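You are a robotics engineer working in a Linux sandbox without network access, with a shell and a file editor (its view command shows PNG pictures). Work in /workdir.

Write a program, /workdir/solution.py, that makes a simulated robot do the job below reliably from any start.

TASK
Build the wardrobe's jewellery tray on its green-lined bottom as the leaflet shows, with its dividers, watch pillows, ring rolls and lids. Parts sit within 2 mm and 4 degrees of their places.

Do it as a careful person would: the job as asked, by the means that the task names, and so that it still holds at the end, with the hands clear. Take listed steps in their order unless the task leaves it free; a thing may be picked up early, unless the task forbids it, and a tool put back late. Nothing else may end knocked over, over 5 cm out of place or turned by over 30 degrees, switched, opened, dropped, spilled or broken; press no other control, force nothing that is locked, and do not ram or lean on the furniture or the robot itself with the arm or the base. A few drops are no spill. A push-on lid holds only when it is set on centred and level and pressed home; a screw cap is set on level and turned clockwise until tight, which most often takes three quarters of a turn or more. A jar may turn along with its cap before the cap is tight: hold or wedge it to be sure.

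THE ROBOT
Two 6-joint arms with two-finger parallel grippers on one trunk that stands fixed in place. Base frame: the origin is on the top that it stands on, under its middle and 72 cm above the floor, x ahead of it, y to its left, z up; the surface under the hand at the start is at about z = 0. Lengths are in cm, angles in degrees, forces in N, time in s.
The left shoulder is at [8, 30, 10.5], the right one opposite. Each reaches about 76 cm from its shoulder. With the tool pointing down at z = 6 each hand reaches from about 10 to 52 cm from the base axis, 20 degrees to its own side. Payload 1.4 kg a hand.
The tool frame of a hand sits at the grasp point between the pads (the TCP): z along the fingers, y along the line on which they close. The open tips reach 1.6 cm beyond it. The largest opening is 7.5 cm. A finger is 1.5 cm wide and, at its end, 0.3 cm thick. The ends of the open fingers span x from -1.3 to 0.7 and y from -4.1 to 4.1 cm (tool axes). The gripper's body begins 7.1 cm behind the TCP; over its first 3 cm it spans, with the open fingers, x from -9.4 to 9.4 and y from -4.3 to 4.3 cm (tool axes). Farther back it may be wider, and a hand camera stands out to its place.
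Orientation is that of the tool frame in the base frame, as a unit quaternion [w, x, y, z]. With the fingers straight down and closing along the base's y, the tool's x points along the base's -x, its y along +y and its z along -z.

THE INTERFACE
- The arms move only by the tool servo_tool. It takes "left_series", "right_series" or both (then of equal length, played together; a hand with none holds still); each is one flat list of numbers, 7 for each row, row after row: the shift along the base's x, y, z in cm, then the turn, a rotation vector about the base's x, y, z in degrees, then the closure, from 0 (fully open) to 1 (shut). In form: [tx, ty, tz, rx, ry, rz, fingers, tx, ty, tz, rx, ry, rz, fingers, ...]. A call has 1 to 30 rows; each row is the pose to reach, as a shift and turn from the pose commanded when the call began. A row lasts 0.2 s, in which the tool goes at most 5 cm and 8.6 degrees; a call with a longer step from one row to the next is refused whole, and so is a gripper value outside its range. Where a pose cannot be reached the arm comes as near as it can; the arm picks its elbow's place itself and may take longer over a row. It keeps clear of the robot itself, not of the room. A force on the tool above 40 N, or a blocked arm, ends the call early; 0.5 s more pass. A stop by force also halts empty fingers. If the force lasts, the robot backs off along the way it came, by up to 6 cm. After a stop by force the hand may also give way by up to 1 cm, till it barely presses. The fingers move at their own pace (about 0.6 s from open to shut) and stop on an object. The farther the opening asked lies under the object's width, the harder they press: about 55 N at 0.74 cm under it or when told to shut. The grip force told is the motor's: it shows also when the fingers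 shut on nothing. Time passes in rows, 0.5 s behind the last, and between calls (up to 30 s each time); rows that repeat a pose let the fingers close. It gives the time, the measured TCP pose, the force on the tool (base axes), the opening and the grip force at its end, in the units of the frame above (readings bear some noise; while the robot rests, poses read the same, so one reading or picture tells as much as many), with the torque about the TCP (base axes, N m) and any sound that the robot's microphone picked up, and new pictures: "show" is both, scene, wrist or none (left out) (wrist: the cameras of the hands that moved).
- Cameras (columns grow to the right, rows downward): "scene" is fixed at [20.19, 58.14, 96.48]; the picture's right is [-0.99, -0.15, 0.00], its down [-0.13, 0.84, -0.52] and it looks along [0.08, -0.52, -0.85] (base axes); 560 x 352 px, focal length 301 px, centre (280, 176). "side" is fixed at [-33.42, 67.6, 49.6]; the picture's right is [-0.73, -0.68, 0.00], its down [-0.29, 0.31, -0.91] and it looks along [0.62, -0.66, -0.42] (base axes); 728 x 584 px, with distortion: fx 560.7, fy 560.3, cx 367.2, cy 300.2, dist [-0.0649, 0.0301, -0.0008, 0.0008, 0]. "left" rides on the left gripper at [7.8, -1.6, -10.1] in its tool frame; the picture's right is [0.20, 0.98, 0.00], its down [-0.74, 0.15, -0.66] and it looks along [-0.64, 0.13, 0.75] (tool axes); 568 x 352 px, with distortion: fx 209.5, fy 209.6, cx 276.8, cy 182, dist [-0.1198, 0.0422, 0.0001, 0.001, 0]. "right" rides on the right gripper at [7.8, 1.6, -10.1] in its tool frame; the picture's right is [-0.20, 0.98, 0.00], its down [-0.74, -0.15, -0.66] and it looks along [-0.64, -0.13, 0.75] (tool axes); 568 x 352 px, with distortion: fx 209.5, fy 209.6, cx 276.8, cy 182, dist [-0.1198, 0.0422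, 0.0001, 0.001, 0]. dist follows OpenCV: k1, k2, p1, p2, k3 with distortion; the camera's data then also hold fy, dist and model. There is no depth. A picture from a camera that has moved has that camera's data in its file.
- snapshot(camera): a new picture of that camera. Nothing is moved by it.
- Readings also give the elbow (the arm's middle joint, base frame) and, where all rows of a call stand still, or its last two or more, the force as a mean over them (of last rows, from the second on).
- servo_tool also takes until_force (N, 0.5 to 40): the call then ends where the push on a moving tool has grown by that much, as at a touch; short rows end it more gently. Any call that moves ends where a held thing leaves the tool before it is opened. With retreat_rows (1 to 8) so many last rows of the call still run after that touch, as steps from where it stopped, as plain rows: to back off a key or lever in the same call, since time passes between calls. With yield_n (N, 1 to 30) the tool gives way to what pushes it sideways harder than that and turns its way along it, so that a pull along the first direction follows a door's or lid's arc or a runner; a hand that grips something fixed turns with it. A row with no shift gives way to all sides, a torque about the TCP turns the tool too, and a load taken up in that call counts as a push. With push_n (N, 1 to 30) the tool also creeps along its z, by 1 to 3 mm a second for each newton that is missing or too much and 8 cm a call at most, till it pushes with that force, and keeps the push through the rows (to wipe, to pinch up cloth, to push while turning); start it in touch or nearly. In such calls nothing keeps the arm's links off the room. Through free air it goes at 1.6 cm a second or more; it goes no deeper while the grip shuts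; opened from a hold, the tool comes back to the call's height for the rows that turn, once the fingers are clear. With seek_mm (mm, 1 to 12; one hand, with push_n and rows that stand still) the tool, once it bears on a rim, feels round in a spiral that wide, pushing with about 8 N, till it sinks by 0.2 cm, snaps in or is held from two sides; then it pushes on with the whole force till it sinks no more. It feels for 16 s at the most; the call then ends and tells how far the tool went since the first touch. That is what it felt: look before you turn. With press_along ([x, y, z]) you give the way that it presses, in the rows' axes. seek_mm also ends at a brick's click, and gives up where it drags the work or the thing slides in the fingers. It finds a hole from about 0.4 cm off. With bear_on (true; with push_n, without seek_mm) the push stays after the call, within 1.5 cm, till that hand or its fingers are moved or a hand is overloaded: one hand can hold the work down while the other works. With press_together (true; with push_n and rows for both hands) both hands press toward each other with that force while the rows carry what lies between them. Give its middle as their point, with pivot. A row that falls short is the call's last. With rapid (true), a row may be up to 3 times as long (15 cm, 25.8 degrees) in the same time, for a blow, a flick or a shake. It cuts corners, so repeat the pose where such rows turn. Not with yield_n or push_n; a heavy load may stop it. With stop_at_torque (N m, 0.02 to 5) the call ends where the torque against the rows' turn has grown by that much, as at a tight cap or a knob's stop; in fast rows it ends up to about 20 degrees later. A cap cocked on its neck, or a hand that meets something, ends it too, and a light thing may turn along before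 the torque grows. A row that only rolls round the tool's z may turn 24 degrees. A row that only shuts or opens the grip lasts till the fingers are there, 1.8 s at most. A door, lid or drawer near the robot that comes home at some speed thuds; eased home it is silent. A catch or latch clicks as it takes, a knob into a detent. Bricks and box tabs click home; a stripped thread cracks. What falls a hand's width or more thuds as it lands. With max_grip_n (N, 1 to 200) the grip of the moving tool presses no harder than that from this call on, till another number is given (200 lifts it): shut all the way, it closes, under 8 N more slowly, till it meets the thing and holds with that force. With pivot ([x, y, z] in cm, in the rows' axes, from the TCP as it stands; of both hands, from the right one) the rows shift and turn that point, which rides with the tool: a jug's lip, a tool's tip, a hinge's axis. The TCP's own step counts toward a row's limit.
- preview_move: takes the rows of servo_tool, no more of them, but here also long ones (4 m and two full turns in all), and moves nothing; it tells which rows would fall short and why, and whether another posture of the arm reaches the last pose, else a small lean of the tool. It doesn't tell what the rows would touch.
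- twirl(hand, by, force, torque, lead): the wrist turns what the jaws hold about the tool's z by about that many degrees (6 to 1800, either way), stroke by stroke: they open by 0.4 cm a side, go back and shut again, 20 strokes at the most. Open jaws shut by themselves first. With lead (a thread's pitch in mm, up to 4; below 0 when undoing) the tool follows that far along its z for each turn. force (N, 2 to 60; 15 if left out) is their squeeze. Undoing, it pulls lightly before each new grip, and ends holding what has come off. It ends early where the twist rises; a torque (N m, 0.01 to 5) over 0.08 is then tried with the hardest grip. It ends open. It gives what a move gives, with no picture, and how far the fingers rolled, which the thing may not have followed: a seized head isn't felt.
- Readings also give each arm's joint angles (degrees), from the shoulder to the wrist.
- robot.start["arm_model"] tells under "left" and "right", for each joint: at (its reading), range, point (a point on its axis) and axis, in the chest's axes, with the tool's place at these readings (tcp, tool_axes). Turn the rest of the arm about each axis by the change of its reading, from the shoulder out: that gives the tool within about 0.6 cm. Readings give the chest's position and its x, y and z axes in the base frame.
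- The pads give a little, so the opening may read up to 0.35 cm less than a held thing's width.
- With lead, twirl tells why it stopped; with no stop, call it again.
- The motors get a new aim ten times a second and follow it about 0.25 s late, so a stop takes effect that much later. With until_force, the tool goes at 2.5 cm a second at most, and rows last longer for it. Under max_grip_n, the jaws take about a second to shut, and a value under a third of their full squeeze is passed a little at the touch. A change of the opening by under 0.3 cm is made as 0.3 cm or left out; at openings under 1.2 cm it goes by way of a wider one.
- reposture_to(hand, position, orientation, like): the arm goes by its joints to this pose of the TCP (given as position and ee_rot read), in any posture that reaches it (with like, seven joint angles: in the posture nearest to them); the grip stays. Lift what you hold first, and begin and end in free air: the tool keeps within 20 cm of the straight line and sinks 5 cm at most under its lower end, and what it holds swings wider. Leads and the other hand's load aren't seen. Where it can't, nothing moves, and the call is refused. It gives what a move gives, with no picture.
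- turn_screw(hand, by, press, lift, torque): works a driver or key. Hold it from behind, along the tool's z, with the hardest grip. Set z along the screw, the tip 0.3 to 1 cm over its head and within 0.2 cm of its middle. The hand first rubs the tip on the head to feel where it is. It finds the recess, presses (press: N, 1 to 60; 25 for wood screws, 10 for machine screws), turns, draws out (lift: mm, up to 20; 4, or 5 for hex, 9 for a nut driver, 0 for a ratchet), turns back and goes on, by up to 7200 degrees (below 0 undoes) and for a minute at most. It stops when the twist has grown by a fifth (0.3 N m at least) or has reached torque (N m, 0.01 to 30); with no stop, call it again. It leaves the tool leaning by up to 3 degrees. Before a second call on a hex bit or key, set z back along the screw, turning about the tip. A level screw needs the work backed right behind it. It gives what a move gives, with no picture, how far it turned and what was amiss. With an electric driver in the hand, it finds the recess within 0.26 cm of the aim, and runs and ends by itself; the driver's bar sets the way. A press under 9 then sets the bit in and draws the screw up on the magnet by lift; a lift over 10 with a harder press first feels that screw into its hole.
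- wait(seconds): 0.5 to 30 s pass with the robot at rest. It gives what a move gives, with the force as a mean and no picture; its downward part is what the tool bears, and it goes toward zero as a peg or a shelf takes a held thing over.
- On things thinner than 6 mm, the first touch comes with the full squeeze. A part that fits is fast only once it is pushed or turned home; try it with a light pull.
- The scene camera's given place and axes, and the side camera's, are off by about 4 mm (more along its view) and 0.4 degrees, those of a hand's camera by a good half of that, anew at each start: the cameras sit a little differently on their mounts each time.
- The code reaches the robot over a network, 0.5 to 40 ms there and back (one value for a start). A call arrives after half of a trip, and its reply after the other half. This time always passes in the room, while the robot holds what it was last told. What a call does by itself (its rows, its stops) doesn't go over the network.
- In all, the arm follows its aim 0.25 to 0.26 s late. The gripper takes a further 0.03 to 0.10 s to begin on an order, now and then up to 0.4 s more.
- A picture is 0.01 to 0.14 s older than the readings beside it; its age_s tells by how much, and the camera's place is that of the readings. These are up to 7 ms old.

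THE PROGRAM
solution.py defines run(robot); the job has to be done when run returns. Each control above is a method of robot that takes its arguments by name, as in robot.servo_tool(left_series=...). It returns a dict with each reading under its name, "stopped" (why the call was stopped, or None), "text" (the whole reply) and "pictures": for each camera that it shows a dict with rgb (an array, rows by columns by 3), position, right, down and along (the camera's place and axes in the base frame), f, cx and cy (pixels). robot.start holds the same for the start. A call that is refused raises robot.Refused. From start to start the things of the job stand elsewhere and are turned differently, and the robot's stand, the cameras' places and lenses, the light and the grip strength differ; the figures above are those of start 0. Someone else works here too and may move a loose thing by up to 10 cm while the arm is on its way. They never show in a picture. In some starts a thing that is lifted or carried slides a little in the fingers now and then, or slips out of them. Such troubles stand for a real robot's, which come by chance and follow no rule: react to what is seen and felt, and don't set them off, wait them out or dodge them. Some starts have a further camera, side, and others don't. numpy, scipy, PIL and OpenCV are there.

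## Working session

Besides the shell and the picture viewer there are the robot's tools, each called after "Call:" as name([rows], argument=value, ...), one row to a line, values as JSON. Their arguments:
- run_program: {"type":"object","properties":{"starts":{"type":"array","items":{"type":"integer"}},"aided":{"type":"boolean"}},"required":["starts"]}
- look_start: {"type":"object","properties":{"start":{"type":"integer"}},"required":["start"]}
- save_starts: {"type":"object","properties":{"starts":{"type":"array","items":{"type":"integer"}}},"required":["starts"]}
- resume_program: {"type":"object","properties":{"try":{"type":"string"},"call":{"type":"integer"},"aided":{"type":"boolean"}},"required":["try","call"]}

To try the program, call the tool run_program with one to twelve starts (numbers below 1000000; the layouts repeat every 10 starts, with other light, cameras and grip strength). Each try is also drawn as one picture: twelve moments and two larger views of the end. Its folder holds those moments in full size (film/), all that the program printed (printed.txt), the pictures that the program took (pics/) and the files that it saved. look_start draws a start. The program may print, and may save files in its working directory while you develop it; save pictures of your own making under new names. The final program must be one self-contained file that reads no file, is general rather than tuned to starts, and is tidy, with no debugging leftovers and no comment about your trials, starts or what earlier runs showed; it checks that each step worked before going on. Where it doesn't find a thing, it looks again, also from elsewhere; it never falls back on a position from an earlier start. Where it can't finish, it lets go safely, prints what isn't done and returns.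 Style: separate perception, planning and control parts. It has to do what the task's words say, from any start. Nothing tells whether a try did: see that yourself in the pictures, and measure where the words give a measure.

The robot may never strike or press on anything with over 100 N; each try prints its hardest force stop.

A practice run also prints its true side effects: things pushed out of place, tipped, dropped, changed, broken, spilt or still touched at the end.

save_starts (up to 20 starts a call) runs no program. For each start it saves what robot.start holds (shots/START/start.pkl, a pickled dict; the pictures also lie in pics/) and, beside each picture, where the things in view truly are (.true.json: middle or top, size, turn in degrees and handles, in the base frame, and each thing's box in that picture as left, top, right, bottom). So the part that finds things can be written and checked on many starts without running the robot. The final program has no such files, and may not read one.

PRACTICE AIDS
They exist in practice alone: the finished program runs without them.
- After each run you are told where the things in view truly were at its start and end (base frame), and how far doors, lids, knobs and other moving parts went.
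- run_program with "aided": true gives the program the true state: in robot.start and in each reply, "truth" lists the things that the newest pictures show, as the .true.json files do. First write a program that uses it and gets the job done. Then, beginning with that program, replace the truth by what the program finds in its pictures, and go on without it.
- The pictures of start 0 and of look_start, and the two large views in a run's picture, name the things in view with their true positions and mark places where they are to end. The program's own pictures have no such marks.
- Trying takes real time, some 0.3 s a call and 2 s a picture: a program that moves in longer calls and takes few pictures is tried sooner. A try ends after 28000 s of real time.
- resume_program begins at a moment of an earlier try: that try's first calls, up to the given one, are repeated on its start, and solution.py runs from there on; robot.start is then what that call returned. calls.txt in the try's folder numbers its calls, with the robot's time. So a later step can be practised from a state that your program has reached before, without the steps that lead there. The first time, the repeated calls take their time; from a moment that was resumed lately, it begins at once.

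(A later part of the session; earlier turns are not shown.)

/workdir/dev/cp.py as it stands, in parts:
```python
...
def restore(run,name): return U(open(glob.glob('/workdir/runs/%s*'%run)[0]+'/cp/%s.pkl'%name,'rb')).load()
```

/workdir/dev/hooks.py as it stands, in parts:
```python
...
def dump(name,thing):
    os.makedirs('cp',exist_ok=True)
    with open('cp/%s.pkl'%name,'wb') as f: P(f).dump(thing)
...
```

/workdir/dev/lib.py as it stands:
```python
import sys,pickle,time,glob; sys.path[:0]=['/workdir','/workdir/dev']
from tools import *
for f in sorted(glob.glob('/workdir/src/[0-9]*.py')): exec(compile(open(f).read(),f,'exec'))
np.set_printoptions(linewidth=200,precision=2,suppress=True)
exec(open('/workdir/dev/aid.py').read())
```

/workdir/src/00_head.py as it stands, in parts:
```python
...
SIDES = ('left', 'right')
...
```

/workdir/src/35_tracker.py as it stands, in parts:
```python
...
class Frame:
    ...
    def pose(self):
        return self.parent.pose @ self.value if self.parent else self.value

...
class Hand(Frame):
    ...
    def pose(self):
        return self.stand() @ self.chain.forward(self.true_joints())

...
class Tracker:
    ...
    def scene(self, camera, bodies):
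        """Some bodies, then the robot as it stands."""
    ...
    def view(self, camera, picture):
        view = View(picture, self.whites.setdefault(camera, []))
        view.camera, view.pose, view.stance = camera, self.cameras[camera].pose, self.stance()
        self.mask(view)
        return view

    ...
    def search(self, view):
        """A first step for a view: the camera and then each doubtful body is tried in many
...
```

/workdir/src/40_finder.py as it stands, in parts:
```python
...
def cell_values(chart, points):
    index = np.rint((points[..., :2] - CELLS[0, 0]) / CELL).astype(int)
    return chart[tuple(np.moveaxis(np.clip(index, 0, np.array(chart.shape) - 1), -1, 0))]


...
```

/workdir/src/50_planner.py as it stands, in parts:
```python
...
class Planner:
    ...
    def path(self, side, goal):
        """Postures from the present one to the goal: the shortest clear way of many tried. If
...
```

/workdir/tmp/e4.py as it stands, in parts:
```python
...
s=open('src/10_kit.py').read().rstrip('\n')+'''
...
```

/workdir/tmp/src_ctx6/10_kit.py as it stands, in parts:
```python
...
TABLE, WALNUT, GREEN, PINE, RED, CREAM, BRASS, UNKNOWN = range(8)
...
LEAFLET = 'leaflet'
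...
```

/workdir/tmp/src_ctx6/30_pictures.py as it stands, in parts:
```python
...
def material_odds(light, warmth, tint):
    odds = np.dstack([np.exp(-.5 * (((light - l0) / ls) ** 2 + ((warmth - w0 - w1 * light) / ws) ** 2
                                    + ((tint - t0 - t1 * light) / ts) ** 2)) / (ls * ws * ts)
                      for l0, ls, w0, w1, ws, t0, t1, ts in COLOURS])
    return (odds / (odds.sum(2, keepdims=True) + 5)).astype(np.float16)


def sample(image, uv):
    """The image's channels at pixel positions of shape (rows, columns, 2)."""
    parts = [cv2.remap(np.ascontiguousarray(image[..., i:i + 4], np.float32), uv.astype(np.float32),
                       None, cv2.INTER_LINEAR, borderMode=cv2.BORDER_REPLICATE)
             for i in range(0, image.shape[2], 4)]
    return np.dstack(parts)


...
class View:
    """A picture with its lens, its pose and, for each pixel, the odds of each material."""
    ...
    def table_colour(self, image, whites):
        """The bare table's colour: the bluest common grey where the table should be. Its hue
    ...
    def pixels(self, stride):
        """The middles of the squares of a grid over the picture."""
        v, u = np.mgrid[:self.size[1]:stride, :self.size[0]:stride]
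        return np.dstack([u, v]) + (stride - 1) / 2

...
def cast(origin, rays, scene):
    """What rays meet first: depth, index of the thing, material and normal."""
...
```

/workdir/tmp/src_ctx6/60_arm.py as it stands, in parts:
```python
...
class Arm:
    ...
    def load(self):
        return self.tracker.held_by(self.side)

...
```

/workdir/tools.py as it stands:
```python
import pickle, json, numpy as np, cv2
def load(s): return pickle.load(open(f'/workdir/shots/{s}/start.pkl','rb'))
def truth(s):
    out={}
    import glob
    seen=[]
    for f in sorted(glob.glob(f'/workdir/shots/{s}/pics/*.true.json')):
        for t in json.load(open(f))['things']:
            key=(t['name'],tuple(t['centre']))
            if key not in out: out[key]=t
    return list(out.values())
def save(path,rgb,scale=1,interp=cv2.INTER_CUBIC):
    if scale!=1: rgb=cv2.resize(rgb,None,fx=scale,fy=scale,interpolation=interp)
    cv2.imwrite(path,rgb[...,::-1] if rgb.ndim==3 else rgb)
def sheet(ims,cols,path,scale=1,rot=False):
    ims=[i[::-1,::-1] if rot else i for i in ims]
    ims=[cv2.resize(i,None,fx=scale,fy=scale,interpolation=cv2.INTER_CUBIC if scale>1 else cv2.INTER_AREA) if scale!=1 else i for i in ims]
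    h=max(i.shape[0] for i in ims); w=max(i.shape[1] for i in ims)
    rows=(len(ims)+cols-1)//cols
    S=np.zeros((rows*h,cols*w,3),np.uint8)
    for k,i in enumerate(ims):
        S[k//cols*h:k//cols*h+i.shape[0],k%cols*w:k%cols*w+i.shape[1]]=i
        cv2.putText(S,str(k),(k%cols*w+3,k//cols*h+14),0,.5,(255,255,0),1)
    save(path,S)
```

View /workdir/tmp/a.png

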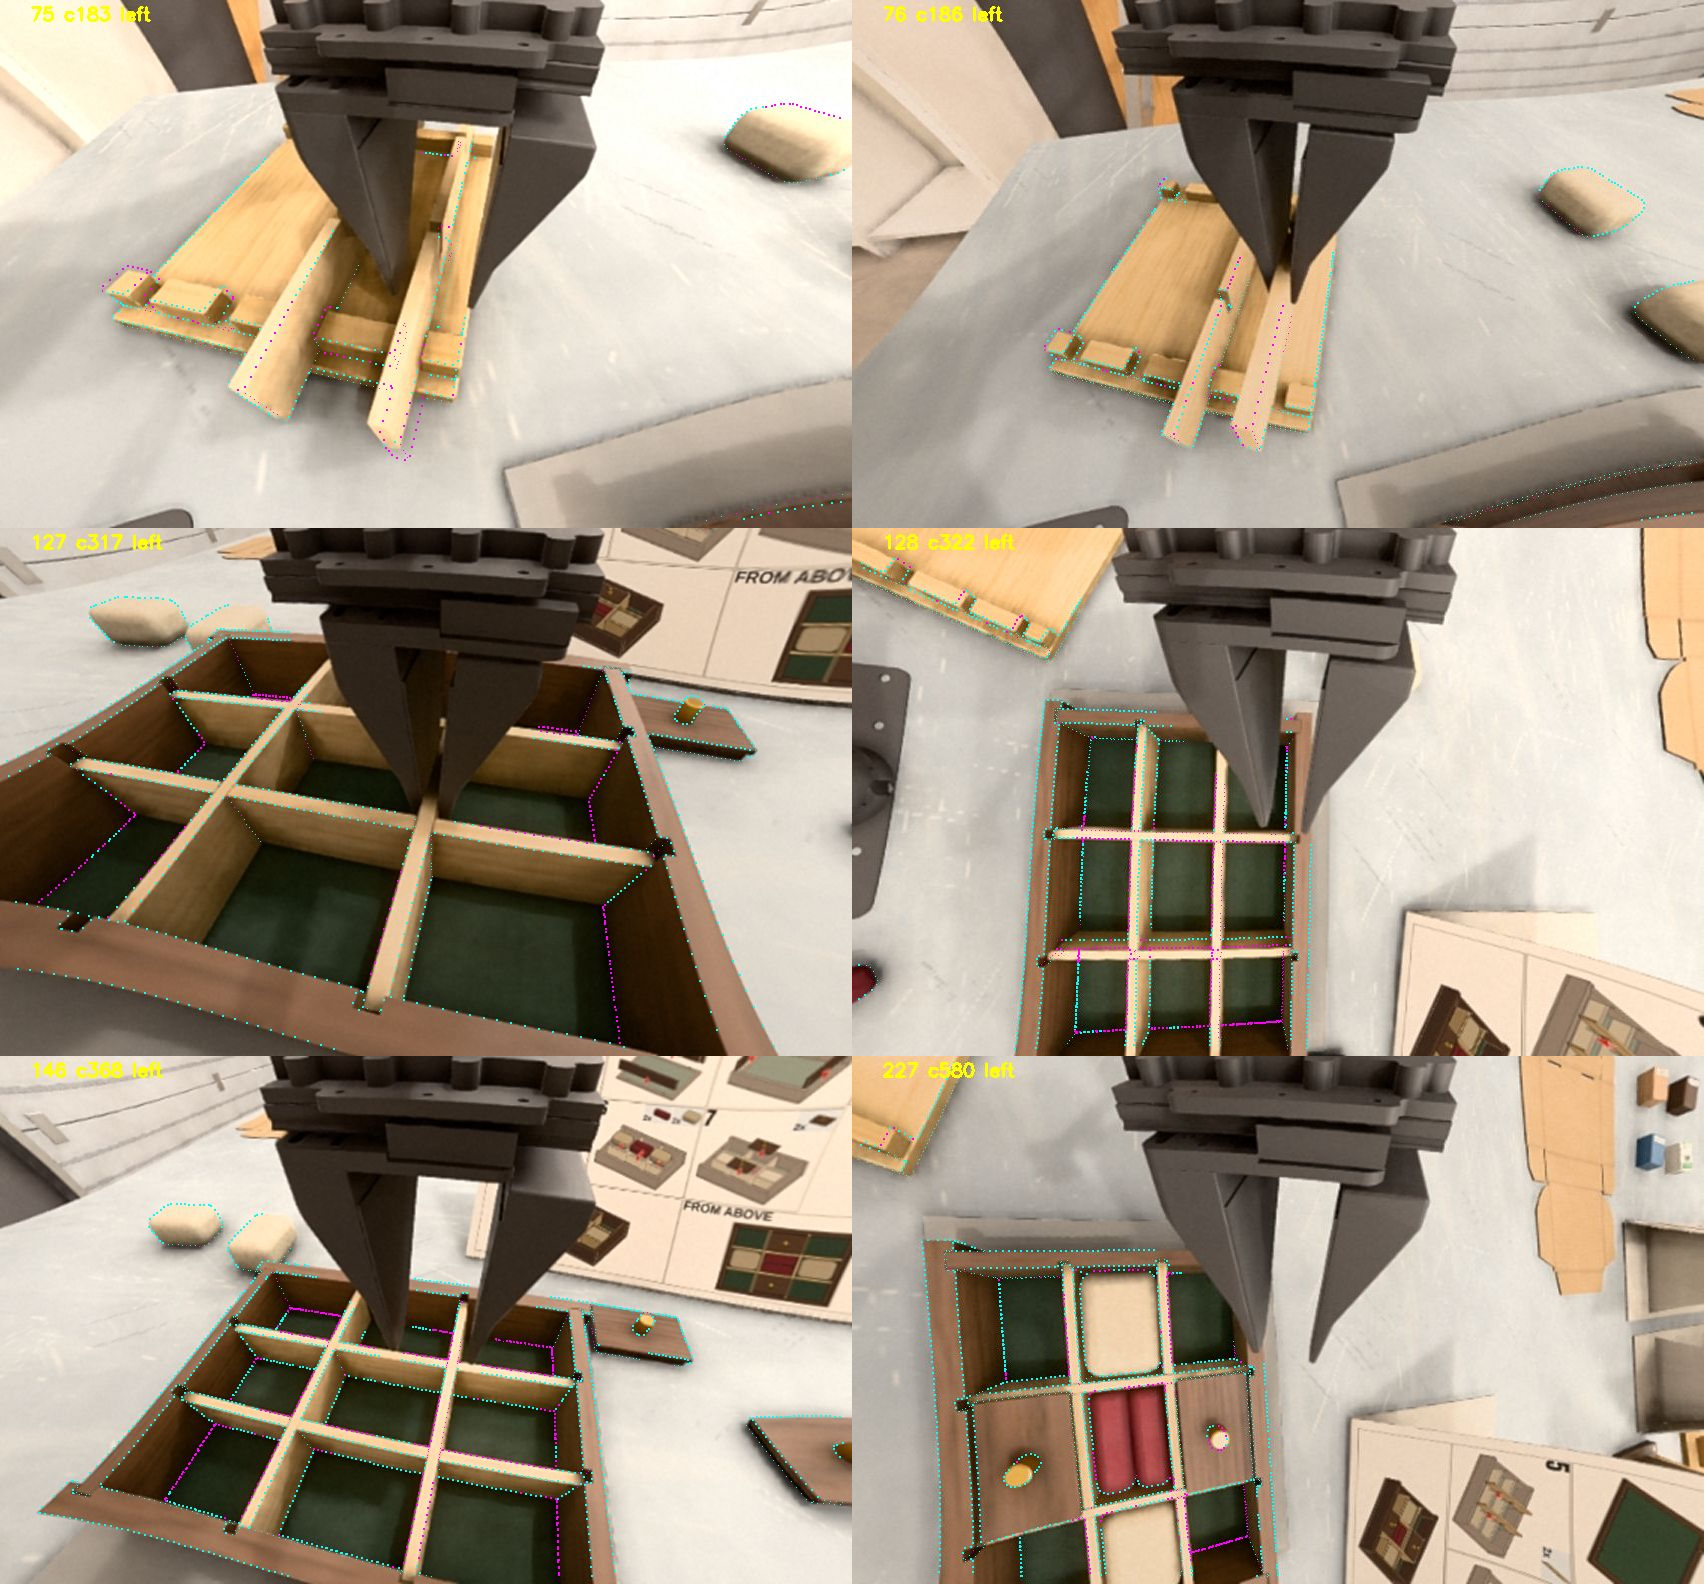

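```bash
cd /workdir && ls runs; ls runs/018_start66/pics | head -12; ls runs/018_start66/cp | head -20; cat dev/cp.py; cat dev/aid.py | head -60; du -sh runs
```

```text
002_start6
003_start0
004_start0
005_start0
006_start10
006_start20
006_start30
007_start0
008_start0
009_start0
010_start0
011_start40
011_start41
011_start42
011_start43
011_start44
011_start45
011_start46
011_start47
011_start48
011_start49
012_start50
012_start51
012_start52
012_start53
012_start54
012_start55
012_start56
012_start57
012_start58
012_start59
013_start50
013_start52
013_start54
013_start55
013_start56
015_start50
015_start51
015_start52
015_start53
015_start54
015_start55
015_start56
015_start57
015_start58
015_start59
016_start60
016_start61
016_start62
016_start63
016_start65
017_start60
018_start64
018_start66
018_start67
018_start68
018_start69
018_start75
000_left.json
000_left.png
000_right.json
000_right.png
000_scene.json
000_scene.png
000_side.json
000_side.png
007_scene.json
007_scene.png
008_side.json
008_side.png
0021.pkl
0031.pkl
0050.pkl
0060.pkl
0075.pkl
0085.pkl
0097.pkl
0122.pkl
0132.pkl
0150.pkl
0159.pkl
0177.pkl
0186.pkl
0199.pkl
0218.pkl
0230.pkl
0243.pkl
0262.pkl
0271.pkl
0290.pkl
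exec(open('/workdir/dev/lib.py').read())
class Spy: pass
DEV=SimpleNamespace(robot=None)
class U(pickle.Unpickler):
    def persistent_load(s,k): return None if k=='robot' else globals()[k[6:]] if k.startswith('class:') else SHAPES[k]
    def find_class(s,m,n): return globals()[n] if n in globals() and not m.startswith(('numpy','types','builtins')) else super().find_class(m,n)
def restore(run,name): return U(open(glob.glob('/workdir/runs/%s*'%run)[0]+'/cp/%s.pkl'%name,'rb')).load()
NAMES={'lined tray bottom':BOTTOM,'long tray wall':LONG_WALL,'short tray wall':SHORT_WALL,'long divider':LONG_DIVIDER,'short divider':SHORT_DIVIDER,'watch pillow':PILLOW,'ring roll':ROLL,'cell lid':LID,'long board holder':LONG_HOLDER,'short board holder':SHORT_HOLDER,'leaflet':LEAFLET}
def true_pose(t):
    k=NAMES[t['name']]; T=flat(*t['centre'][:2],t['foot_top_z'][0],t['yaw'])
    if 'HOLDER' in k.upper(): T=T@turn(Z,90*('short' in k))
    return k,T
def draw(view,scale=2):
    im=cv2.resize(view.rgb.astype(np.uint8),None,fx=scale,fy=scale,interpolation=cv2.INTER_CUBIC)
    E=getattr(view,'edges',None)
    if E is not None:
        for u,m,w in zip(E.uv,E.met,E.worth):
            x,y=((u+.5)*scale).astype(int); k=1+(w>.5 and scale>1.2); im[y:y+k,x:x+k]=(0,255,255) if m>.3 else (255,0,255)
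    return im[::-1,::-1] if view.camera in SIDES else im
def aided_bodies(tr,things,noise=0,rng=np.random.default_rng(0)):
    uniq={}
    for t in things:
        if not any(t['name']==u['name'] and norm(np.subtract(t['centre'],u['centre']))<1 for u in uniq.values()): uniq[len(uniq)]=t
    for t in uniq.values():
        k,T=true_pose(t); sp=np.array([.3,.3,.03,.3,.3,1.5])
        if t['tilt']>45: T=flat(*t['centre'][:2],.6,t['yaw'])@turn(X,90)@shift(z=-2.25)
        if k==BOTTOM: sp[2:5]=.2,.7,.7
        tr.put(tr.lost(k)[0],nudge(T,noise*rng.normal(size=6)*sp*[1,1,0,0,0,1]),sp)
    for kind,hk in ((LONG_DIVIDER,LONG_HOLDER),(SHORT_DIVIDER,SHORT_HOLDER)):
        if not any(b.kind==hk for b in tr.bodies):
            a,b=[b for b in tr.bodies if b.kind==kind]; w=min([c for c in tr.bodies if c.kind==SHORT_WALL],key=lambda c:norm(c.middle-a.middle)) if kind==SHORT_DIVIDER else None
            if (a.middle[0]>b.middle[0]) if w is None else norm(w.middle-a.middle)>norm(w.middle-b.middle): a,b=b,a
            c=a.middle*1.5-b.middle*.5; tr.put(tr.lost(hk)[0],flat(c[0],c[1],0,heading(a.pose)),[.3,.3,.03,.3,.3,1.5])
class AnyTable:
    def holds(self,P): return ((P[...,0]>8)&(P[...,0]<60)&(np.abs(P[...,1])<55)&(norm(np.abs(P[...,:2])-(6,30),axis=-1)>11)).all(-1)
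LEAF={0:(60.4,-24.9,-90),1:(63.5,-50,-93),2:(63.2,-22.4,-93),3:(56.8,-54.3,-94),4:(59.9,-10,-90),5:(59.4,-9.6,-92),6:(63,-2.5,-94),7:(61.3,-8,-84),8:(61,-11,-90),9:(56.3,-17.4,-93)}
TRAYS=[(25,-2),(32,-9),(32,13),(29,-23),(48,25),(32,22.5),(33,22.5),(41,27),(26,23),(29,20)]
def layout_of(things):
    c=[t for t in things if 'bottom' in t['name']][0]['centre'][:2]
    return int(np.argmin(norm(np.array(TRAYS)-c,axis=1)))
def with_leaflet(things):
    x,y,a=LEAF[layout_of(things)]
    return [t for t in things if t['name']!='leaflet']+[dict(name='leaflet',centre=[x,y,11.8],yaw=a,tilt=0,foot_top_z=[0,23])]
def survey_data(s):
    """tracker, planner, [(camera, picture, readings)]"""
    st,out=pickle.load(open(glob.glob('/workdir/runs/*_start%d/survey.pkl'%s)[0],'rb')); tr=Tracker(st); pl=Planner(tr)
    mount={c:inv(read_pose(st,c))@camera_pose(st['pictures'][c]) for c in SIDES}
    def readings(Ts):
        r={}
        for c,T in Ts.items(): r.update({c+'_position':T[:3,3],c+'_ee_rot':np.roll(Rotation.from_matrix(T[:3,:3]).as_quat(),1),c+'_gripper_width':7.5})
        return r
    rest={c:tr.hands[c].chain.forward(RAISED+(-60 if c=='left' else 60,0,0,0,0,0)) for c in SIDES}
    shots=[(c,p,st) for c,p in st['pictures'].items()]
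    for c,r in out:
        p=r['pictures'][c]; Ts=dict(rest)
        if c in SIDES: Ts[c]=camera_pose(p)@inv(mount[c])
        shots.append((c,p,readings(Ts)))
    things=st['truth']+[t for c,r in out for t in r['truth']]+truth(s%10)+truth(s%10+10)
    return tr,pl,shots,things

def body_error(b,things):
    best=(99,0,0)
    for t in things:
        if NAMES.get(t['name'])==b.kind:
            G=true_pose(t)[1]; per=360 if b.kind in (LONG_WALL,SHORT_WALL,LEAFLET) else 180
            best=min(best,(norm(np.array(t['centre'][:2])-b.middle[:2]),abs((heading(G)-heading(b.pose)+per/2)%per-per/2),b.middle[2]-t['centre'][2]))
    return best
11G	runs
```

```bash
cd /workdir && cat src/40_finder.py
```

```text
# ======================================================================================
# Perception: finding things anywhere on the table
# ======================================================================================

CELL = .5
CELLS = np.dstack(np.mgrid[-20:90:CELL, -95:95:CELL])

# What each material may be taken for, as pine is for cream where the light falls on it.
LOOKS = np.eye(UNKNOWN + 1, dtype=np.float32)
LOOKS[[BRASS, CREAM], PINE] = LOOKS[PINE, BRASS] = 1

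# How dark the leaflet's print is, from 0 to 9, in rows from its top.
LEAFLET_PRINT = '''
    43333233223210000000  31112211112100110001  35875136531544215542  32464134521345112441
    22222212322121200000  24665256642565300000  22343223422334100000  11137653111127666300
    11278977111127887400  22223452212126666311'''.split()


def cell_values(chart, points):
    index = np.rint((points[..., :2] - CELLS[0, 0]) / CELL).astype(int)
    return chart[tuple(np.moveaxis(np.clip(index, 0, np.array(chart.shape) - 1), -1, 0))]


def blend(views, images, z=0, normal=(0, 0, 1)):
    """Sums an image of each view over the cells at a height; close views along a normal count
    most."""
    points, total = np.dstack([CELLS, np.full(CELLS.shape[:2], z)]), 0
    for view, image in zip(views, images):
        rays = view.pose[:3, 3] - points
        weight = view.shows(points) * view.focal[0] * (rays @ normal) / (rays ** 2).sum(2)
        total = total + np.maximum(weight, 0)[..., None] * sample(image, view.project(points)[0])
    return total


def find_table(views):
    """The cells within the table's outline, and those where its cool, bare top shows."""
    images = [np.dstack([view.materials[..., TABLE] * (view.warmth < .06),
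                         1 - view.materials[..., UNKNOWN]]) for view in views]
    cool, seen = cv2.split(blend(views, images))
    bare = ndimage.binary_opening(cool > .6 * seen + .1, iterations=3)
    bare = ndimage.binary_propagation(bare & (np.abs(CELLS - (25, 0)) < (30, 45)).all(2), mask=bare)
    spans = []
    for counts in (bare.sum(1), (bare & (CELLS[..., X] < 50)).sum(0)):
        wide = counts > .4 * counts.max()
        spans.append((wide.cumsum() > 2) & (wide[::-1].cumsum()[::-1] > 2))
    return np.outer(*spans), bare & np.outer(*spans)


def find_leaflet(views, table):
    """The pose, facing the robot, in which the leaflet's print best matches the views, or None."""
    ink = np.array([list(row) for row in LEAFLET_PRINT], float)
    ink = (ink - ink.mean()) / ink.std() / ink.size
    width, depth, height = SHAPES[LEAFLET].size
    images = [np.dstack([np.minimum(view.light, 1), np.ones_like(view.light)]) for view in views]
    cells, yaws = CELLS[::2, ::2][table[::2, ::2]], np.arange(-135, -44, 3)
    sums = np.zeros((3, len(yaws), len(cells)))
    for row, z in zip(ink, height * (1 - (np.arange(len(ink)) + .5) / len(ink))):
        light, seen = cv2.split(cv2.GaussianBlur(blend(views, images, z, (-.77, 0, .64)), (0, 0), 1.5))
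        chart = (light + .15) / (seen + .2)
        spots = grid(width * ((np.arange(len(row)) + .5) / len(row) - .5), [.837 * z - depth / 2], [0])
        for index, yaw in enumerate(yaws):
            values = cell_values(chart, cells[:, None] + apply(turn(Z, yaw), spots)[:, :2])
            sums[:, index] += values @ row, values.sum(1) / ink.size, (values ** 2).sum(1) / ink.size
    score = -sums[0] / np.sqrt(sums[2] - sums[1] ** 2 + .003)
    index, cell = np.unravel_index(score.argmax(), score.shape)
    return flat(*cells[cell], 0, yaws[index]) if score.max() > .5 else None


@cache
def probes(shape, count):
    """Rows of point, normal times area, and material, spread evenly over a thing's faces."""
    faces, rows = shape.size.prod() / shape.size, []
    for axis, sign in itertools.product(range(3), (-1, 1)):
        number = int(count / 2 * (.85 * faces[axis] / faces.sum() + .05))
        shares = np.full((number, 3), .5)
        shares[:, np.arange(3) != axis] = \
            np.c_[np.arange(number) / number + .5 / number, np.arange(number) * .618034 + .3] % 1
        normal = sign * np.eye(3)[axis]
        eye = shape.middle + 3e3 * normal
        rays = shape.low + shares * shape.size - eye
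        depth, thing, material, _ = cast(eye, rays, alone(shape, np.eye(4)))
        rows.append(np.c_[eye + depth[:, None] * rays,
                          np.tile(faces[axis] / number * normal, (number, 1)), material][thing == 0])
    return np.random.default_rng(0).permutation(np.vstack(rows))


class Witness:
    """What one view shows that the known things do not account for; the view's pose may be off
    by some slack, in pixels."""
    STRIDE = 2

    def __init__(self, view, table, bodies, slack):
        self.view, self.eye, uv = view, view.pose[:3, 3], view.pixels(self.STRIDE)
        self.width, self.rays = uv.shape[1], view.rays(uv).astype(np.float32)
        odds = sample(view.materials, uv)
        seen = odds @ LOOKS
        seen[..., CREAM] += (1 - odds.sum(2)) * (sample(view.warmth[..., None], uv)[..., 0] > .12)
        nearby = ndimage.maximum_filter(seen, (1 + slack, 1 + slack, 1))
        self.seen, self.nearby = (np.float16(a).reshape(len(self.rays), -1) for a in (seen, nearby))
        self.depth = self.eye[Z] / np.maximum(-self.rays[:, Z], .01)
        on_table = cell_values(table, self.eye + self.depth[:, None] * self.rays)
        self.expected = np.where(on_table, TABLE, UNKNOWN)
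        self.depth[~view.clear[tuple(uv.reshape(-1, 2).astype(int).T[::-1])]] = 0
        self.include(bodies)

    def include(self, bodies):
        """Takes further things as known. Then reckons for each pixel what speaks for each material
        being there, what speaks against it, and whether the pixel can tell."""
        for body in bodies:
            depth, _, material, _ = cast(self.eye, self.rays, alone(body.shape, body.pose))
            front = (material >= 0) & (depth < self.depth)
            self.depth[front], self.expected[front] = depth[front], material[front]
        explained = np.take_along_axis(self.seen, self.expected[:, None], 1)
        pro = (.7 * self.seen + .3 * self.nearby) * (1 - .7 * explained)
        contra = (1 - self.nearby) * (.3 + 2.7 * explained)
        tells = (self.expected[:, None] != np.arange(UNKNOWN + 1)) \
            & (self.expected[:, None] != UNKNOWN)
        self.gains = np.stack([pro * tells, contra * tells, tells], -1).astype(np.float16)

    def gain(self, points, materials):
        """The gains at points, less where the view is coarse and none where they are hidden."""
        uv, depth = self.view.project(points)
        u, v = np.moveaxis((np.clip(uv, 0, self.view.size - 2) / self.STRIDE + .25).astype(int), -1, 0)
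        pixel = v * self.width + u
        shows = self.view.inside(uv, 2) & (depth > 2) & (depth < self.depth[pixel] + .5)
        sharpness = np.minimum(1, self.view.focal[0] / np.maximum(depth, 2) / 6)
        return self.gains[pixel, materials] * (shows * sharpness)[..., None]


SEATED, AT_REST, TUMBLED = range(3)     # how a thing may lie


class Search:
    """Seeks the pose in which one more thing of a kind explains the most of some views."""

    def __init__(self, kind, shape, how, witnesses, rng):
        self.kind, self.shape, self.how, self.witnesses, self.rng = kind, shape, how, witnesses, rng
        self.probes = probes(shape, 600 if how == SEATED else 200).astype(np.float32)
        if how == SEATED:       # in a holder or the tray, parts hide all but each other's tops
            self.probes = self.probes[(self.probes[:, Z] > shape.high[Z] - 1) | (self.probes[:, 5] > 0)]

    def gains(self, poses, which=slice(None)):
        """For each pose the areas in all views that speak for it, against it, and that can tell."""
        rows, total = self.probes[which], np.zeros((len(poses), 3))
        points = apply_each(poses.astype(np.float32), rows[:, :3])
        middles = apply_each(poses, self.shape.middle[None])[:, 0]
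        for witness in self.witnesses:
            uv, depth = witness.view.project(middles)
            near = np.flatnonzero(witness.view.inside(uv, -60) & (depth > 2))
            rays = witness.eye - middles[near]
            rays = (rays[:, None] @ poses[near, :3, :3])[:, 0] / norm(rays, axis=1)[:, None]
            area = np.maximum(rays @ rows[:, 3:6].T, 0) * np.where(rows[:, 6] == BRASS, 6, 1)
            total[near] += (area[:, None] @ witness.gain(points[near], rows[:, 6].astype(int)))[:, 0]
        return total

    def scatter(self, rest, table, count=3000):
        """Poses like a given one, slid and turned to where the thing's colour is unexplained."""
        core = self.shape.solids[{BOTTOM: 1, LID: -1}.get(self.kind, 0)]
        cells = CELLS[::2, ::2][table[::2, ::2]]
        points = np.c_[cells, np.full(len(cells), apply(rest, core.cloud)[:, Z].mean())]
        pro, contra, _ = sum(witness.gain(points, core.material) for witness in self.witnesses).T
        anchors = cells[pro > .5 * contra + .2]
        if not len(anchors):
            return []
        poses = np.tile(rest, (count, 1, 1))
        poses[:, X, 3] += core.high[X] * self.rng.uniform(-.6, .6, count)
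        poses = turn(Z, self.rng.uniform(0, 360, count)) @ poses
        poses[:, :2, 3] += self.rng.choice(anchors, count)
        return poses

    def climb(self, poses, spread):
        """Improves the best poses by ever smaller random steps, keeping ever fewer of them."""
        poses = poses[np.argsort(self.gains(poses, slice(40)) @ (-1, .15, 0))[:64]]
        for scale, kept in zip(np.geomspace(1, .08, 10), (48, 32, 16, 12, 8, 6, 4, 3, 2, 1)):
            steps = scale * np.array(spread) * self.rng.normal(size=(len(poses), 9 + 60 // kept, 6))
            steps[:, 0] = 0
            tried = (poses @ pose(self.shape.middle))[:, None].repeat(steps.shape[1], 1)
            turns = Rotation.from_rotvec(steps[..., 3:].reshape(-1, 3), degrees=True).as_matrix()
            tried[..., :3, :3] = turns.reshape(len(poses), -1, 3, 3) @ tried[..., :3, :3]
            tried[..., :3, 3] += steps[..., :3]
            tried = tried @ pose(-self.shape.middle)
            gain = self.gains(tried.reshape(-1, 4, 4), slice(90 if kept > 10 else None))
            gain = gain.reshape(len(poses), -1, 3) @ (1, -min(1, .25 / scale), 0)
            poses = tried[np.arange(len(poses)), gain.argmax(1)][np.argsort(-gain.max(1))[:kept]]
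        return poses[0]

    def match(self, T):
        pro, contra, most = self.gains(T[None])[0]
        if self.kind == LID and self.gains(T[None], self.probes[:, 6] == BRASS)[0] @ (1, 0, -.25) < 0:
            pro = 0
        return Match(pro - contra, most, T)


# A pose, the area that it explains in all views, and the most that it could.
Match = namedtuple('Match', 'gain most pose')


def rests(kind):
    """The poses in which a thing may rest over the origin."""
    size = SHAPES[kind].size
    on_side = shift(z=size[Y] / 2) @ turn(X, 90) @ shift(z=-size[Z] / 2)
    if kind in BOARDS + CUSHIONS:
        return [np.eye(4), on_side]
    return [shift(z=.2 * (kind == BOTTOM))]


def ways_round(shape):
    """The four half turns, or none, that leave a thing's outline as it is."""
    about = pose(shape.middle)
    return [np.eye(4)] + [about @ turn(axis, 180) @ inv(about) for axis in (Z, X, Y)]


def like_before(body, T):
    """Of the poses that look like T, the one that is upright and heads as the body did."""
    ways = ways_round(body.shape)[:4 if body.kind in BOARDS + CUSHIONS else 2]
    return max((T @ way for way in ways), key=lambda W: 9 * W[Z, Z] + W[:3, X] @ body.value[:3, X])


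def mark_evidence(body, T, view, others):
    """How much a view speaks for a board's grooves, notches and holes being where they are in
    pose T: they should look different from the wood beside them."""
    points, normals = apply(T, MARKS[body.kind][:, :3]), MARKS[body.kind][:, 3:] @ T[:3, :3].T
    inward = -np.sign(MARKS[body.kind][:, :1]) * T[:3, X]
    rays = view.pose[:3, 3] - points
    lines = points[:, None] + np.array([-.2, 0, .2, 1.3, 1.7])[:, None] * inward[:, None]
    uv, depth = view.project(lines)
    scene = Scene([(b.shape, b.pose) for b in others] + view.robot.things, view.robot.balls)
    free = cast(view.pose[:3, 3], -rays, scene)[0] > .98
    facing = np.clip((rays * normals).sum(1) / norm(rays, axis=1) - .2, 0, .5)
    weight = free * view.inside(uv).all(1) * (depth.min(1) > 2) * facing \
        * np.clip(norm(uv[:, 3] - uv[:, 1], axis=1) / 1.3 - 2, 0, 8)
    colours = sample(view.rgb, uv) + 8
    beside = colours[:, 3:].mean(1, keepdims=True)
    contrast = (norm(colours[:, :3] - beside, axis=2) / norm(beside, axis=2)).max(1)
    return weight @ (np.minimum(contrast, .45) - .2)


class Finder:
    """Keeps the tracker's list of things complete and true."""

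    LANDMARKS = (BOTTOM, *CUSHIONS, *HOLDERS)

    def __init__(self, tracker):
        self.tracker, self.rng = tracker, np.random.default_rng(0)
        self.table = self.bare_table = None

    def within(self, reach):
        """The table's cells that are no farther than this from an arm's base."""
        return self.table & np.any([norm(CELLS - hand.chain.base[:2], axis=2) < reach
                                    for hand in self.tracker.hands.values()], 0)

    def witnesses(self, views, rough=False):
        return [Witness(view, self.within(72), self.tracker.resting,
                        14 if rough and view.camera in SIDES else 2) for view in views]

    def overlaps(self, shape, T, how):
        """Whether a shape in a pose would stand in the way of a known thing."""
        core = apply(T, shape.middle + .7 * (shape.skin - shape.middle))
        sole = core * (1, 1, 0) + (0, 0, max(0, apply(T, shape.skin)[:, Z].min()) + .3)
        points = np.vstack([core, sole]) if how == AT_REST else core
        return core[:, Z].min() < -.4 or any(
            how != SEATED and body.shape.distance(apply(inv(body.pose), points)).min() < -.25
            or body.kind in PLACES and shape.distance(apply(inv(T), body.middle)) < .3
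            for body in self.tracker.bodies)

    def starts(self, search):
        """Groups of poses from which to seek a thing, and how far to stray from them."""
        kind, length = search.kind, search.shape.size[X]
        if search.how == SEATED:
            poses = [holder.pose @ shift(0, y, SLOT_FLOOR) for y in SLOTS
                     for holder in self.tracker.all(HELD_IN.get(kind))]
            poses += [tray.pose @ place for tray in self.tracker.all(BOTTOM) for place in PLACES[kind]]
            free = [T for T in poses if not self.overlaps(search.shape, T, SEATED)]
            return [np.array(free)], (.3, .3, 0, 0, 0, 1)
        slide, swing = 1 + length / 20, 3 + 100 / length
        if search.how == AT_REST:
            return [search.scatter(rest, self.within(62)) for rest in rests(kind)], \
                (slide, slide, 0, 0, 0, swing)
        tumbled = rests(kind) + [shift(z=2) @ turn(X, 160)] * (kind == LID)
        return [search.scatter(shift(z=z) @ rest, self.within(62)) for rest in tumbled
                for z in (1, 3, 5)], (slide, slide, 1, 2 * swing, 2 * swing, swing)

    def locate(self, search):
        """The best match from each group of starts."""
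        groups, spread = self.starts(search) if self.tracker.lost(search.kind) else ([], None)
        return [search.match(search.climb(poses, spread)) for poses in groups if len(poses)]

    def merit(self, search, match):
        """How much a match is to be preferred to others; nothing if it does not convince."""
        size = search.shape.size
        least = 2 if search.how == SEATED else .25 * size.prod() / size.min()
        if match.gain < max(least, .4 * match.most) or self.overlaps(search.shape, match.pose, search.how):
            return 0
        return match.gain ** 2 / match.most * (1.1 if is_upright(match.pose) else 1) \
            * (.7 if search.how == TUMBLED else 1)

    def find(self, views, kinds, hows, rough=False):
        """Looks for the lost things of some kinds. Takes the best match of all first, and seeks
        anew wherever that has explained what another match was drawn to."""
        witnesses = self.witnesses(views, rough) if self.tracker.lost(*kinds) else []
        searches = [Search(kind, self.tracker.whole(kind), how, witnesses, self.rng)
                    for kind in kinds for how in hows]
        found = {search: self.locate(search) for search in searches}
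        while options := [(merit, search, match) for search in searches for match in found[search]
                          if (merit := self.merit(search, match))]:
            _, best, match = max(options, key=lambda option: option[0])
            body, doubt = self.tracker.lost(best.kind)[0], 1 if rough else .4
            uneven = .2 if best.kind == BOTTOM else {SEATED: .03, AT_REST: .1, TUMBLED: .6}[best.how]
            swing = 6 if best.kind in HOLDERS else doubt * (3 + 50 / body.shape.size[X])
            self.tracker.put(body, like_before(body, match.pose),
                             (doubt, doubt, uneven, 5 * uneven, 5 * uneven, swing))
            for witness in witnesses:
                witness.include([b for b in self.tracker.resting if body in (b, b.parent)])
            for search in searches:
                if search.kind == best.kind or search.how == SEATED and best.kind in BOARDS or any(
                        search.match(old.pose).gain < old.gain - .1 * old.most for old in found[search]):
                    found[search] = self.locate(search)

    def turn_right(self, body, views):
        """Turns a board's model to the way round that its marks have shown so far. Tells whether
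        that is another way than before."""
        ways, others = ways_round(body.shape), [b for b in self.tracker.resting if b is not body]
        body.evidence += [sum(mark_evidence(body, body.pose @ way, view, others) for view in views)
                          for way in ways]
        best = body.evidence[:2 if body.kind == SHORT_WALL or is_upright(body.pose) else 4].argmax()
        body.value, body.evidence = body.value @ ways[best], body.evidence[np.arange(4) ^ best]
        return best > 0

    def glance(self, views):
        """Finds the table and the leaflet on it."""
        self.table, self.bare_table = find_table(views)
        if (T := find_leaflet(views, self.table)) is not None:
            self.tracker.put(next(b for b in self.tracker.stock if b.kind == LEAFLET), T, np.zeros(6))

    def first_look(self, views):
        """Finds some landmarks roughly, only to set the cameras right by them."""
        self.glance(views)
        self.find(views, self.LANDMARKS, [AT_REST], rough=True)
        self.tracker.review(views)
        for body in self.tracker.bodies:
            self.tracker.lose(body)
        self.glance(views)

    def sift(self, views, least):
        """Fits everything to the views, and loses the things of whose edges less than a share
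        shows. Tells whether there were any. A cushion's edges do not show in its cell."""
        tracker, support = self.tracker, self.tracker.review(views)
        for body in tracker.resting:
            seen = pooled([support[b] for b in support if body in (b, b.parent)])
            body.support = seen
            share = .3 if body.kind in HOLDERS or body.parent else least
            missing = max(seen.expected * (share - seen.share),
                          seen.expected_along * (share - .15 - seen.share_along))
            if missing > 4 and (body.kind not in CUSHIONS or tracker.seat_of(body) is None):
                tracker.lose(body)
        return len(tracker.bodies) < len(support)

    def take_stock(self, views, hows):
        """Looks for all things that are lost, and again for those that then fit badly."""
        unsure = self.tracker.lost(*BOARDS)
        for least in (.6, .5, .4):
            if self.tracker.lost(*self.LANDMARKS):
                self.find(views, (BOTTOM, *HOLDERS), [AT_REST])
                self.find(views, CUSHIONS, [SEATED, *hows])
                self.tracker.review(views)
            self.find(views, BOARDS, [SEATED])
            self.find(views, (*BOARDS, LID), [SEATED, *hows])
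            if not self.sift(views, least):
                break
        for body in unsure:
            if body.known:
                self.turn_right(body, views)
```

```bash
cd /workdir && df -h . | tail -1; cat dev/lib.py; ls runs/018_start66/pics | sed -n 13,40p | tr '\n' ' '; cat runs/018_start66/pics/031_left.json | head -c 600; head -40 runs/018_start66/calls.txt | cut -c1-100 | tail -14
```

```text
/dev/vda        252G   13G   69G  16% /
import sys,pickle,time,glob; sys.path[:0]=['/workdir','/workdir/dev']
from tools import *
for f in sorted(glob.glob('/workdir/src/[0-9]*.py')): exec(compile(open(f).read(),f,'exec'))
np.set_printoptions(linewidth=200,precision=2,suppress=True)
exec(open('/workdir/dev/aid.py').read())
011_left.json 011_left.png 013_left.json 013_left.png 016_left.json 016_left.png 018_left.json 018_left.png 022_right.json 022_right.png 025_right.json 025_right.png 027_right.json 027_right.png 031_left.json 031_left.png 034_left.json 034_left.png 036_left.json 036_left.png 040_left.json 040_left.png 044_left.json 044_left.png 047_left.json 047_left.png 049_left.json 049_left.png {"position": [8.42, 41.88, 23.62], "right": [-0.9723, 0.2317, -0.0309], "down": [0.1498, 0.7191, 0.6786], "along": [0.1795, 0.6552, -0.7338], "f": 209.5, "cx": 276.8, "cy": 182.0, "fy": 209.6, "dist": [-0.1198, 0.0422, 0.0001, 0.001, 0], "model": "radial", "age_s": 0.095}27 89.0 s servo_tool
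28 89.0 s snapshot
29 91.4 s servo_tool
30 94.1 s servo_tool
31 94.2 s snapshot
32 99.1 s servo_tool
33 101.8 s servo_tool
34 101.8 s snapshot
35 105.5 s servo_tool
36 105.5 s snapshot
37 108.5 s servo_tool
38 108.5 s snapshot
39 115.5 s servo_tool
40 115.5 s snapshot
```

```bash
cd /workdir && cat > dev/t40.py <<'E'
# labelled views from checkpoints -> tmp/lab/RUN_CALL.pkl : (camera, picture, whites, pose, labels, tracker)
exec(open('/workdir/dev/cp.py').read())
import os,json
from PIL import Image
os.makedirs('tmp/lab',exist_ok=True)
for run in sys.argv[1:]:
  for d in sorted(glob.glob('runs/%s*'%run)):
    run=os.path.basename(d); n=0
    log=open(d+'/log.txt').read()
    import re
    m=re.search(r'\[(\d+)\|\d+\|\d+\] TROUBLE',log); lim=int(m.group(1)) if m and run not in ('018_start66','018_start75','018_start67') else 9999
    for f in sorted(glob.glob(d+'/cp/0*.pkl')):
        c=int(os.path.basename(f)[:4])
        p=[x for s in SIDES for x in glob.glob(d+'/pics/%03d_%s.png'%(c,s))]
        if not p or c>=lim: continue
        try: b=restore(run,'%04d'%c)[0]
        except Exception as e: print(run,c,e); break
        cam=p[0].split('_')[-1][:-4]; pic=json.load(open(p[0][:-3]+'json')); pic['rgb']=np.array(Image.open(p[0]).convert('RGB'))
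        tr=b.tracker; whites=list(tr.whites[cam])
        v=tr.view(cam,pic); uv=v.pixels(3)
        sc=tr.scene(cam,tr.bodies); dep,th,mat,nor=cast(v.pose[:3,3],v.rays(uv),sc)
        rays=v.rays(uv); P=v.pose[:3,3]+rays*(v.pose[2,3]/np.maximum(-rays[:,2],1e-3))[:,None]
        mat[(mat<0)&(rays[:,2]<-.05)&cell_values(b.finder.table,P)]=TABLE
        kinds=np.array([x.kind for x in tr.bodies]+['robot']*3)
        mat[kinds[th]==LEAFLET]=-1
        mat[(th>=0)&(dep>45)]=-1
        H=uv.shape[:2]
        pickle.dump(dict(cam=cam,pic=pic,whites=whites[:-1],mat=mat.reshape(H),up=nor[:,2].reshape(H),dep=dep.reshape(H),call=c,run=run),open('tmp/lab/%s_%04d.pkl'%(run,c),'wb')); n+=1
    print(run,n,flush=True)
E
(python dev/t40.py 015 > tmp/o1.txt 2>&1 &) ; timeout 550 python dev/t40.py 016 018 012_start51 012_start53 012_start57; cat tmp/o1.txt
```

```text
016_start60 10
016_start61 0
016_start62 3
016_start63 6
016_start65 0
018_start64 3
018_start66 11
018_start67 21
018_start68 7
018_start69 2
018_start75 9
012_start51 0
012_start53 0
012_start57 0
015_start50 0
015_start51 0
015_start52 0
015_start53 0
015_start54 0
015_start55 0
015_start56 0
015_start57 0
015_start58 0
015_start59 0
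```

```bash
cd /workdir && for r in 015_start51 016_start60 018_start66 018_start68; do echo $r; ls runs/$r | tr '\n' ' '; ls runs/$r/pics | grep -c png; ls runs/$r/pics | grep png | tail -12 | tr '\n' ' '; echo; ls runs/$r/cp | tr '\n' ' '; echo; done
```

```text
015_start51
calls.txt film film.png log.txt pics printed.txt solution.py survey2.pkl 14
000_scene.png 000_side.png 007_scene.png 008_side.png 011_left.png 013_left.png 016_left.png 018_left.png 022_right.png 025_right.png 027_right.png 030_right.png 

016_start60
calls.txt cp film film.png log.txt pics printed.txt solution.py v 180
468_right.png 471_right.png 473_right.png 475_right.png 477_right.png 480_right.png 486_right.png 493_left.png 496_left.png 498_left.png 500_scene.png 501_side.png 
0024.pkl 0034.pkl 0052.pkl 0061.pkl 0079.pkl 0089.pkl 0108.pkl 0119.pkl 0138.pkl 0148.pkl 0166.pkl 0175.pkl 0193.pkl 0205.pkl 0224.pkl 0233.pkl 0254.pkl 0263.pkl 0276.pkl 0285.pkl 0298.pkl 0314.pkl 0328.pkl 0342.pkl 0360.pkl 0373.pkl 0386.pkl 0400.pkl 0412.pkl 0421.pkl 0435.pkl search0024_14.pkl search0314_5.pkl search0412_5.pkl search0450_5.pkl 
018_start66
calls.txt cp film film.png log.txt pics printed.txt solution.py v 232
614_left.png 617_left.png 620_left.png 622_left.png 624_left.png 627_left.png 633_left.png 638_left.png 640_left.png 643_left.png 646_scene.png 647_side.png 
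0021.pkl 0031.pkl 0050.pkl 0060.pkl 0075.pkl 0085.pkl 0097.pkl 0122.pkl 0132.pkl 0150.pkl 0159.pkl 0177.pkl 0186.pkl 0199.pkl 0218.pkl 0230.pkl 0243.pkl 0262.pkl 0271.pkl 0290.pkl 0303.pkl 0322.pkl 0351.pkl 0366.pkl 0368.pkl 0381.pkl 0391.pkl 0400.pkl 0410.pkl 0421.pkl 0429.pkl 0440.pkl 0448.pkl 0458.pkl 0469.pkl 0477.pkl 0486.pkl 0497.pkl 0504.pkl 0513.pkl 0524.pkl 0532.pkl 0541.pkl 0556.pkl 0565.pkl 0580.pkl search0021_13.pkl search0199_5.pkl search0243_5.pkl search0334_5.pkl search0351_12.pkl search0366_5.pkl search0381_5.pkl search0594_5.pkl 
018_start68
calls.txt cp film film.png log.txt pics printed.txt solution.py v 193
503_left.png 509_left.png 515_right.png 517_right.png 519_right.png 521_right.png 524_right.png 526_right.png 528_right.png 530_right.png 533_right.png 540_right.png 
0020.pkl 0030.pkl 0048.pkl 0058.pkl 0066.pkl 0076.pkl 0095.pkl 0105.pkl 0124.pkl 0135.pkl 0154.pkl 0164.pkl 0184.pkl 0193.pkl 0217.pkl 0226.pkl 0244.pkl 0255.pkl 0274.pkl 0286.pkl 0298.pkl 0305.pkl 0315.pkl 0324.pkl 0336.pkl 0347.pkl 0354.pkl 0366.pkl 0378.pkl 0385.pkl 0397.pkl 0405.pkl 0414.pkl 0425.pkl 0432.pkl 0445.pkl 0460.pkl 0474.pkl search0020_13.pkl ls: cannot access 'runs/015_start51/cp': No such file or directory
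```

```bash
cd /workdir && python - <<'E'
s=open('dev/t40.py').read()
s=s.replace("""        p=[x for s in SIDES for x in glob.glob(d+'/pics/%03d_%s.png'%(c,s))]
        if not p or c>=lim: continue
        try: b=restore(run,'%04d'%c)[0]
""","""        if c>=lim or 'snapshot' not in open(d+'/calls.txt').read().split('\\n%d '%c)[1].split('\\n')[0]: continue
        try: b,_,nv=restore(run,'%04d'%c)
""").replace("        cam=p[0]","        p=sorted(glob.glob(d+'/pics/*.png'))[nv-1:nv]\n        if not p or p[0].split('_')[-1][:-4] not in SIDES: continue\n        cam=p[0]")
open('dev/t40.py','w').write(s)
E
rm tmp/lab/*; (python dev/t40.py 012 013 016 > tmp/o1.txt 2>&1 &) ; timeout 550 python dev/t40.py 018 011; sleep 20; cat tmp/o1.txt
```

```text
018_start64 11
018_start66 34
018_start67 36
018_start68 30
018_start69 5
018_start75 34
011_start40 0
011_start41 0
011_start42 0
011_start43 0
011_start44 0
011_start45 0
011_start46 0
011_start47 0
011_start48 0
011_start49 0
012_start50 0
012_start51 0
012_start52 0
012_start53 0
012_start54 0
012_start55 0
012_start56 0
012_start57 0
012_start58 0
012_start59 0
013_start50 6
013_start52 14
013_start54 1
013_start55 2
013_start56 2
016_start60 20
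016_start61 1
016_start62 17
016_start63 23
016_start65 0
```

```bash
cd /workdir && cat > dev/t41.py <<'E'
exec(open('/workdir/dev/cp.py').read())
rows=[];runs=[]
for f in sorted(glob.glob('tmp/lab/*.pkl')):
    d=pickle.load(open(f,'rb')); wh=list(d['whites']); v=View(d['pic'],wh)
    sm=cv2.GaussianBlur(v.rgb.astype(np.float32),(0,0),.6); W=v.table_colour(sm,list(d['whites']))
    mat=d['mat']; uv=v.pixels(3); key=mat*2+(d['up']>.7)
    ok=(ndimage.maximum_filter(key,3)==ndimage.minimum_filter(key,3))&(mat>=0)
    rgb=sample(sm,uv); 
    if d['run'] not in runs: runs.append(d['run'])
    for m in range(8):
      for up in (0,1):
        i=np.argwhere(ok&(mat==m)&((d['up']>.7)==up)); i=i[np.random.permutation(len(i))[:150]]
        if len(i): rows.append(np.c_[np.full(len(i),runs.index(d['run'])),np.full(len(i),m),np.full(len(i),up),rgb[i[:,0],i[:,1]],np.tile(W,(len(i),1))])
R=np.vstack(rows); pickle.dump((R,runs),open('tmp/pix.pkl','wb'))
c=R[:,3:6]/R[:,6:9]; L=c.mean(1); w=c[:,0]-c[:,2]; t=c[:,0]+c[:,2]-2*c[:,1]
o=material_odds(L[:,None],w[:,None],t[:,None])[:,0].astype(float)
print('own odds: rows runs; cols TABLE WALNUTs WALNUTt GREEN PINEs PINEt RED CREAM BRASS UNK')
for i,r in enumerate(runs):
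    k=R[:,0]==i
    print(r,R[k,6:9].mean(0).round(),*['%.2f'%o[s,m].mean() if (s:=k&(R[:,1]==m)&np.isin(R[:,2],u)).sum()>5 else '  - ' for m,u in ((0,[0,1]),(1,0),(1,1),(2,[0,1]),(3,0),(3,1),(4,[0,1]),(5,[0,1]),(6,[0,1]),(7,[0,1]))])
cols=np.array([(150,150,255),(120,60,0),(0,160,0),(255,170,0),(255,0,0),(255,0,255),(0,200,200),(0,0,0)])
im=np.full((800,1600,3),255,np.uint8); p=np.random.permutation(len(R))
for off,y,y0,sc in ((0,w,-.2,800),(800,t,-.35,800)):
    x=np.clip(L[p]/1.6*800,0,799).astype(int)+off; yy=np.clip(799-(y[p]-y0)*sc,0,799).astype(int); im[yy,x]=cols[R[p,1].astype(int)]
    for g in np.arange(0,1.6,.2): cv2.putText(im,'%.1f'%g,(off+int(g/1.6*800),795),0,.4,(0,0,0))
    for g in np.arange(-.3,.8,.1): cv2.putText(im,'%.1f'%g,(off,int(799-(g-y0)*sc)),0,.4,(0,0,0))
cv2.imwrite('tmp/a.png',im[...,::-1])
E
python dev/t41.py
```

```text
own odds: rows runs; cols TABLE WALNUTs WALNUTt GREEN PINEs PINEt RED CREAM BRASS UNK
013_start50 [182. 193. 199.] 0.83 0.49 0.82 0.67 0.83 0.90   -    -    -  0.63
013_start52 [165. 176. 182.] 0.74 0.46 0.54 0.44 0.33 0.31 0.44 0.00 0.25 0.64
013_start54 [189. 195. 194.] 0.92 0.77 1.00 1.00   -  0.77 0.99 1.00   -  0.42
013_start55 [216. 215. 210.] 0.91 0.84 0.99 1.00 0.98 0.57 0.99 0.88   -  0.47
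013_start56 [200. 218. 227.] 0.90 0.91 1.00 1.00 0.84 0.79 0.99 0.97   -  0.53
016_start60 [168. 181. 190.] 0.98 0.93 1.00 0.97 0.96 0.94 0.98 0.99 0.34 0.65
016_start61 [146. 152. 149.] 0.96 0.87 0.99 1.00 0.76 0.86   -    -    -  0.50
016_start62 [159. 158. 154.] 0.97 0.90 0.99 0.90 0.74 0.86 0.99 0.99   -  0.70
016_start63 [183. 184. 178.] 0.98 0.89 0.99 0.89 0.92 0.97 0.99 0.92 0.46 0.63
018_start64 [173. 193. 205.] 0.97 0.97 0.99 1.00 0.97 0.98 0.98 0.96   -  0.59
018_start66 [216. 211. 201.] 0.97 0.96 1.00 0.82 0.94 0.94 0.98 0.98 0.61 0.61
018_start67 [165. 173. 182.] 0.98 0.96 0.99 0.96 0.89 0.92 0.98 0.96 0.77 0.64
018_start68 [170. 171. 169.] 0.97 0.92 1.00 0.91 0.79 0.92 0.98 0.94 0.74 0.64
018_start69 [205. 205. 194.] 0.97 0.88 0.99 1.00 0.89 0.94 0.99 0.59   -  0.58
018_start75 [203. 205. 194.] 0.98 0.84 1.00 0.80 0.92 0.94 0.96 0.97 0.71 0.58
```

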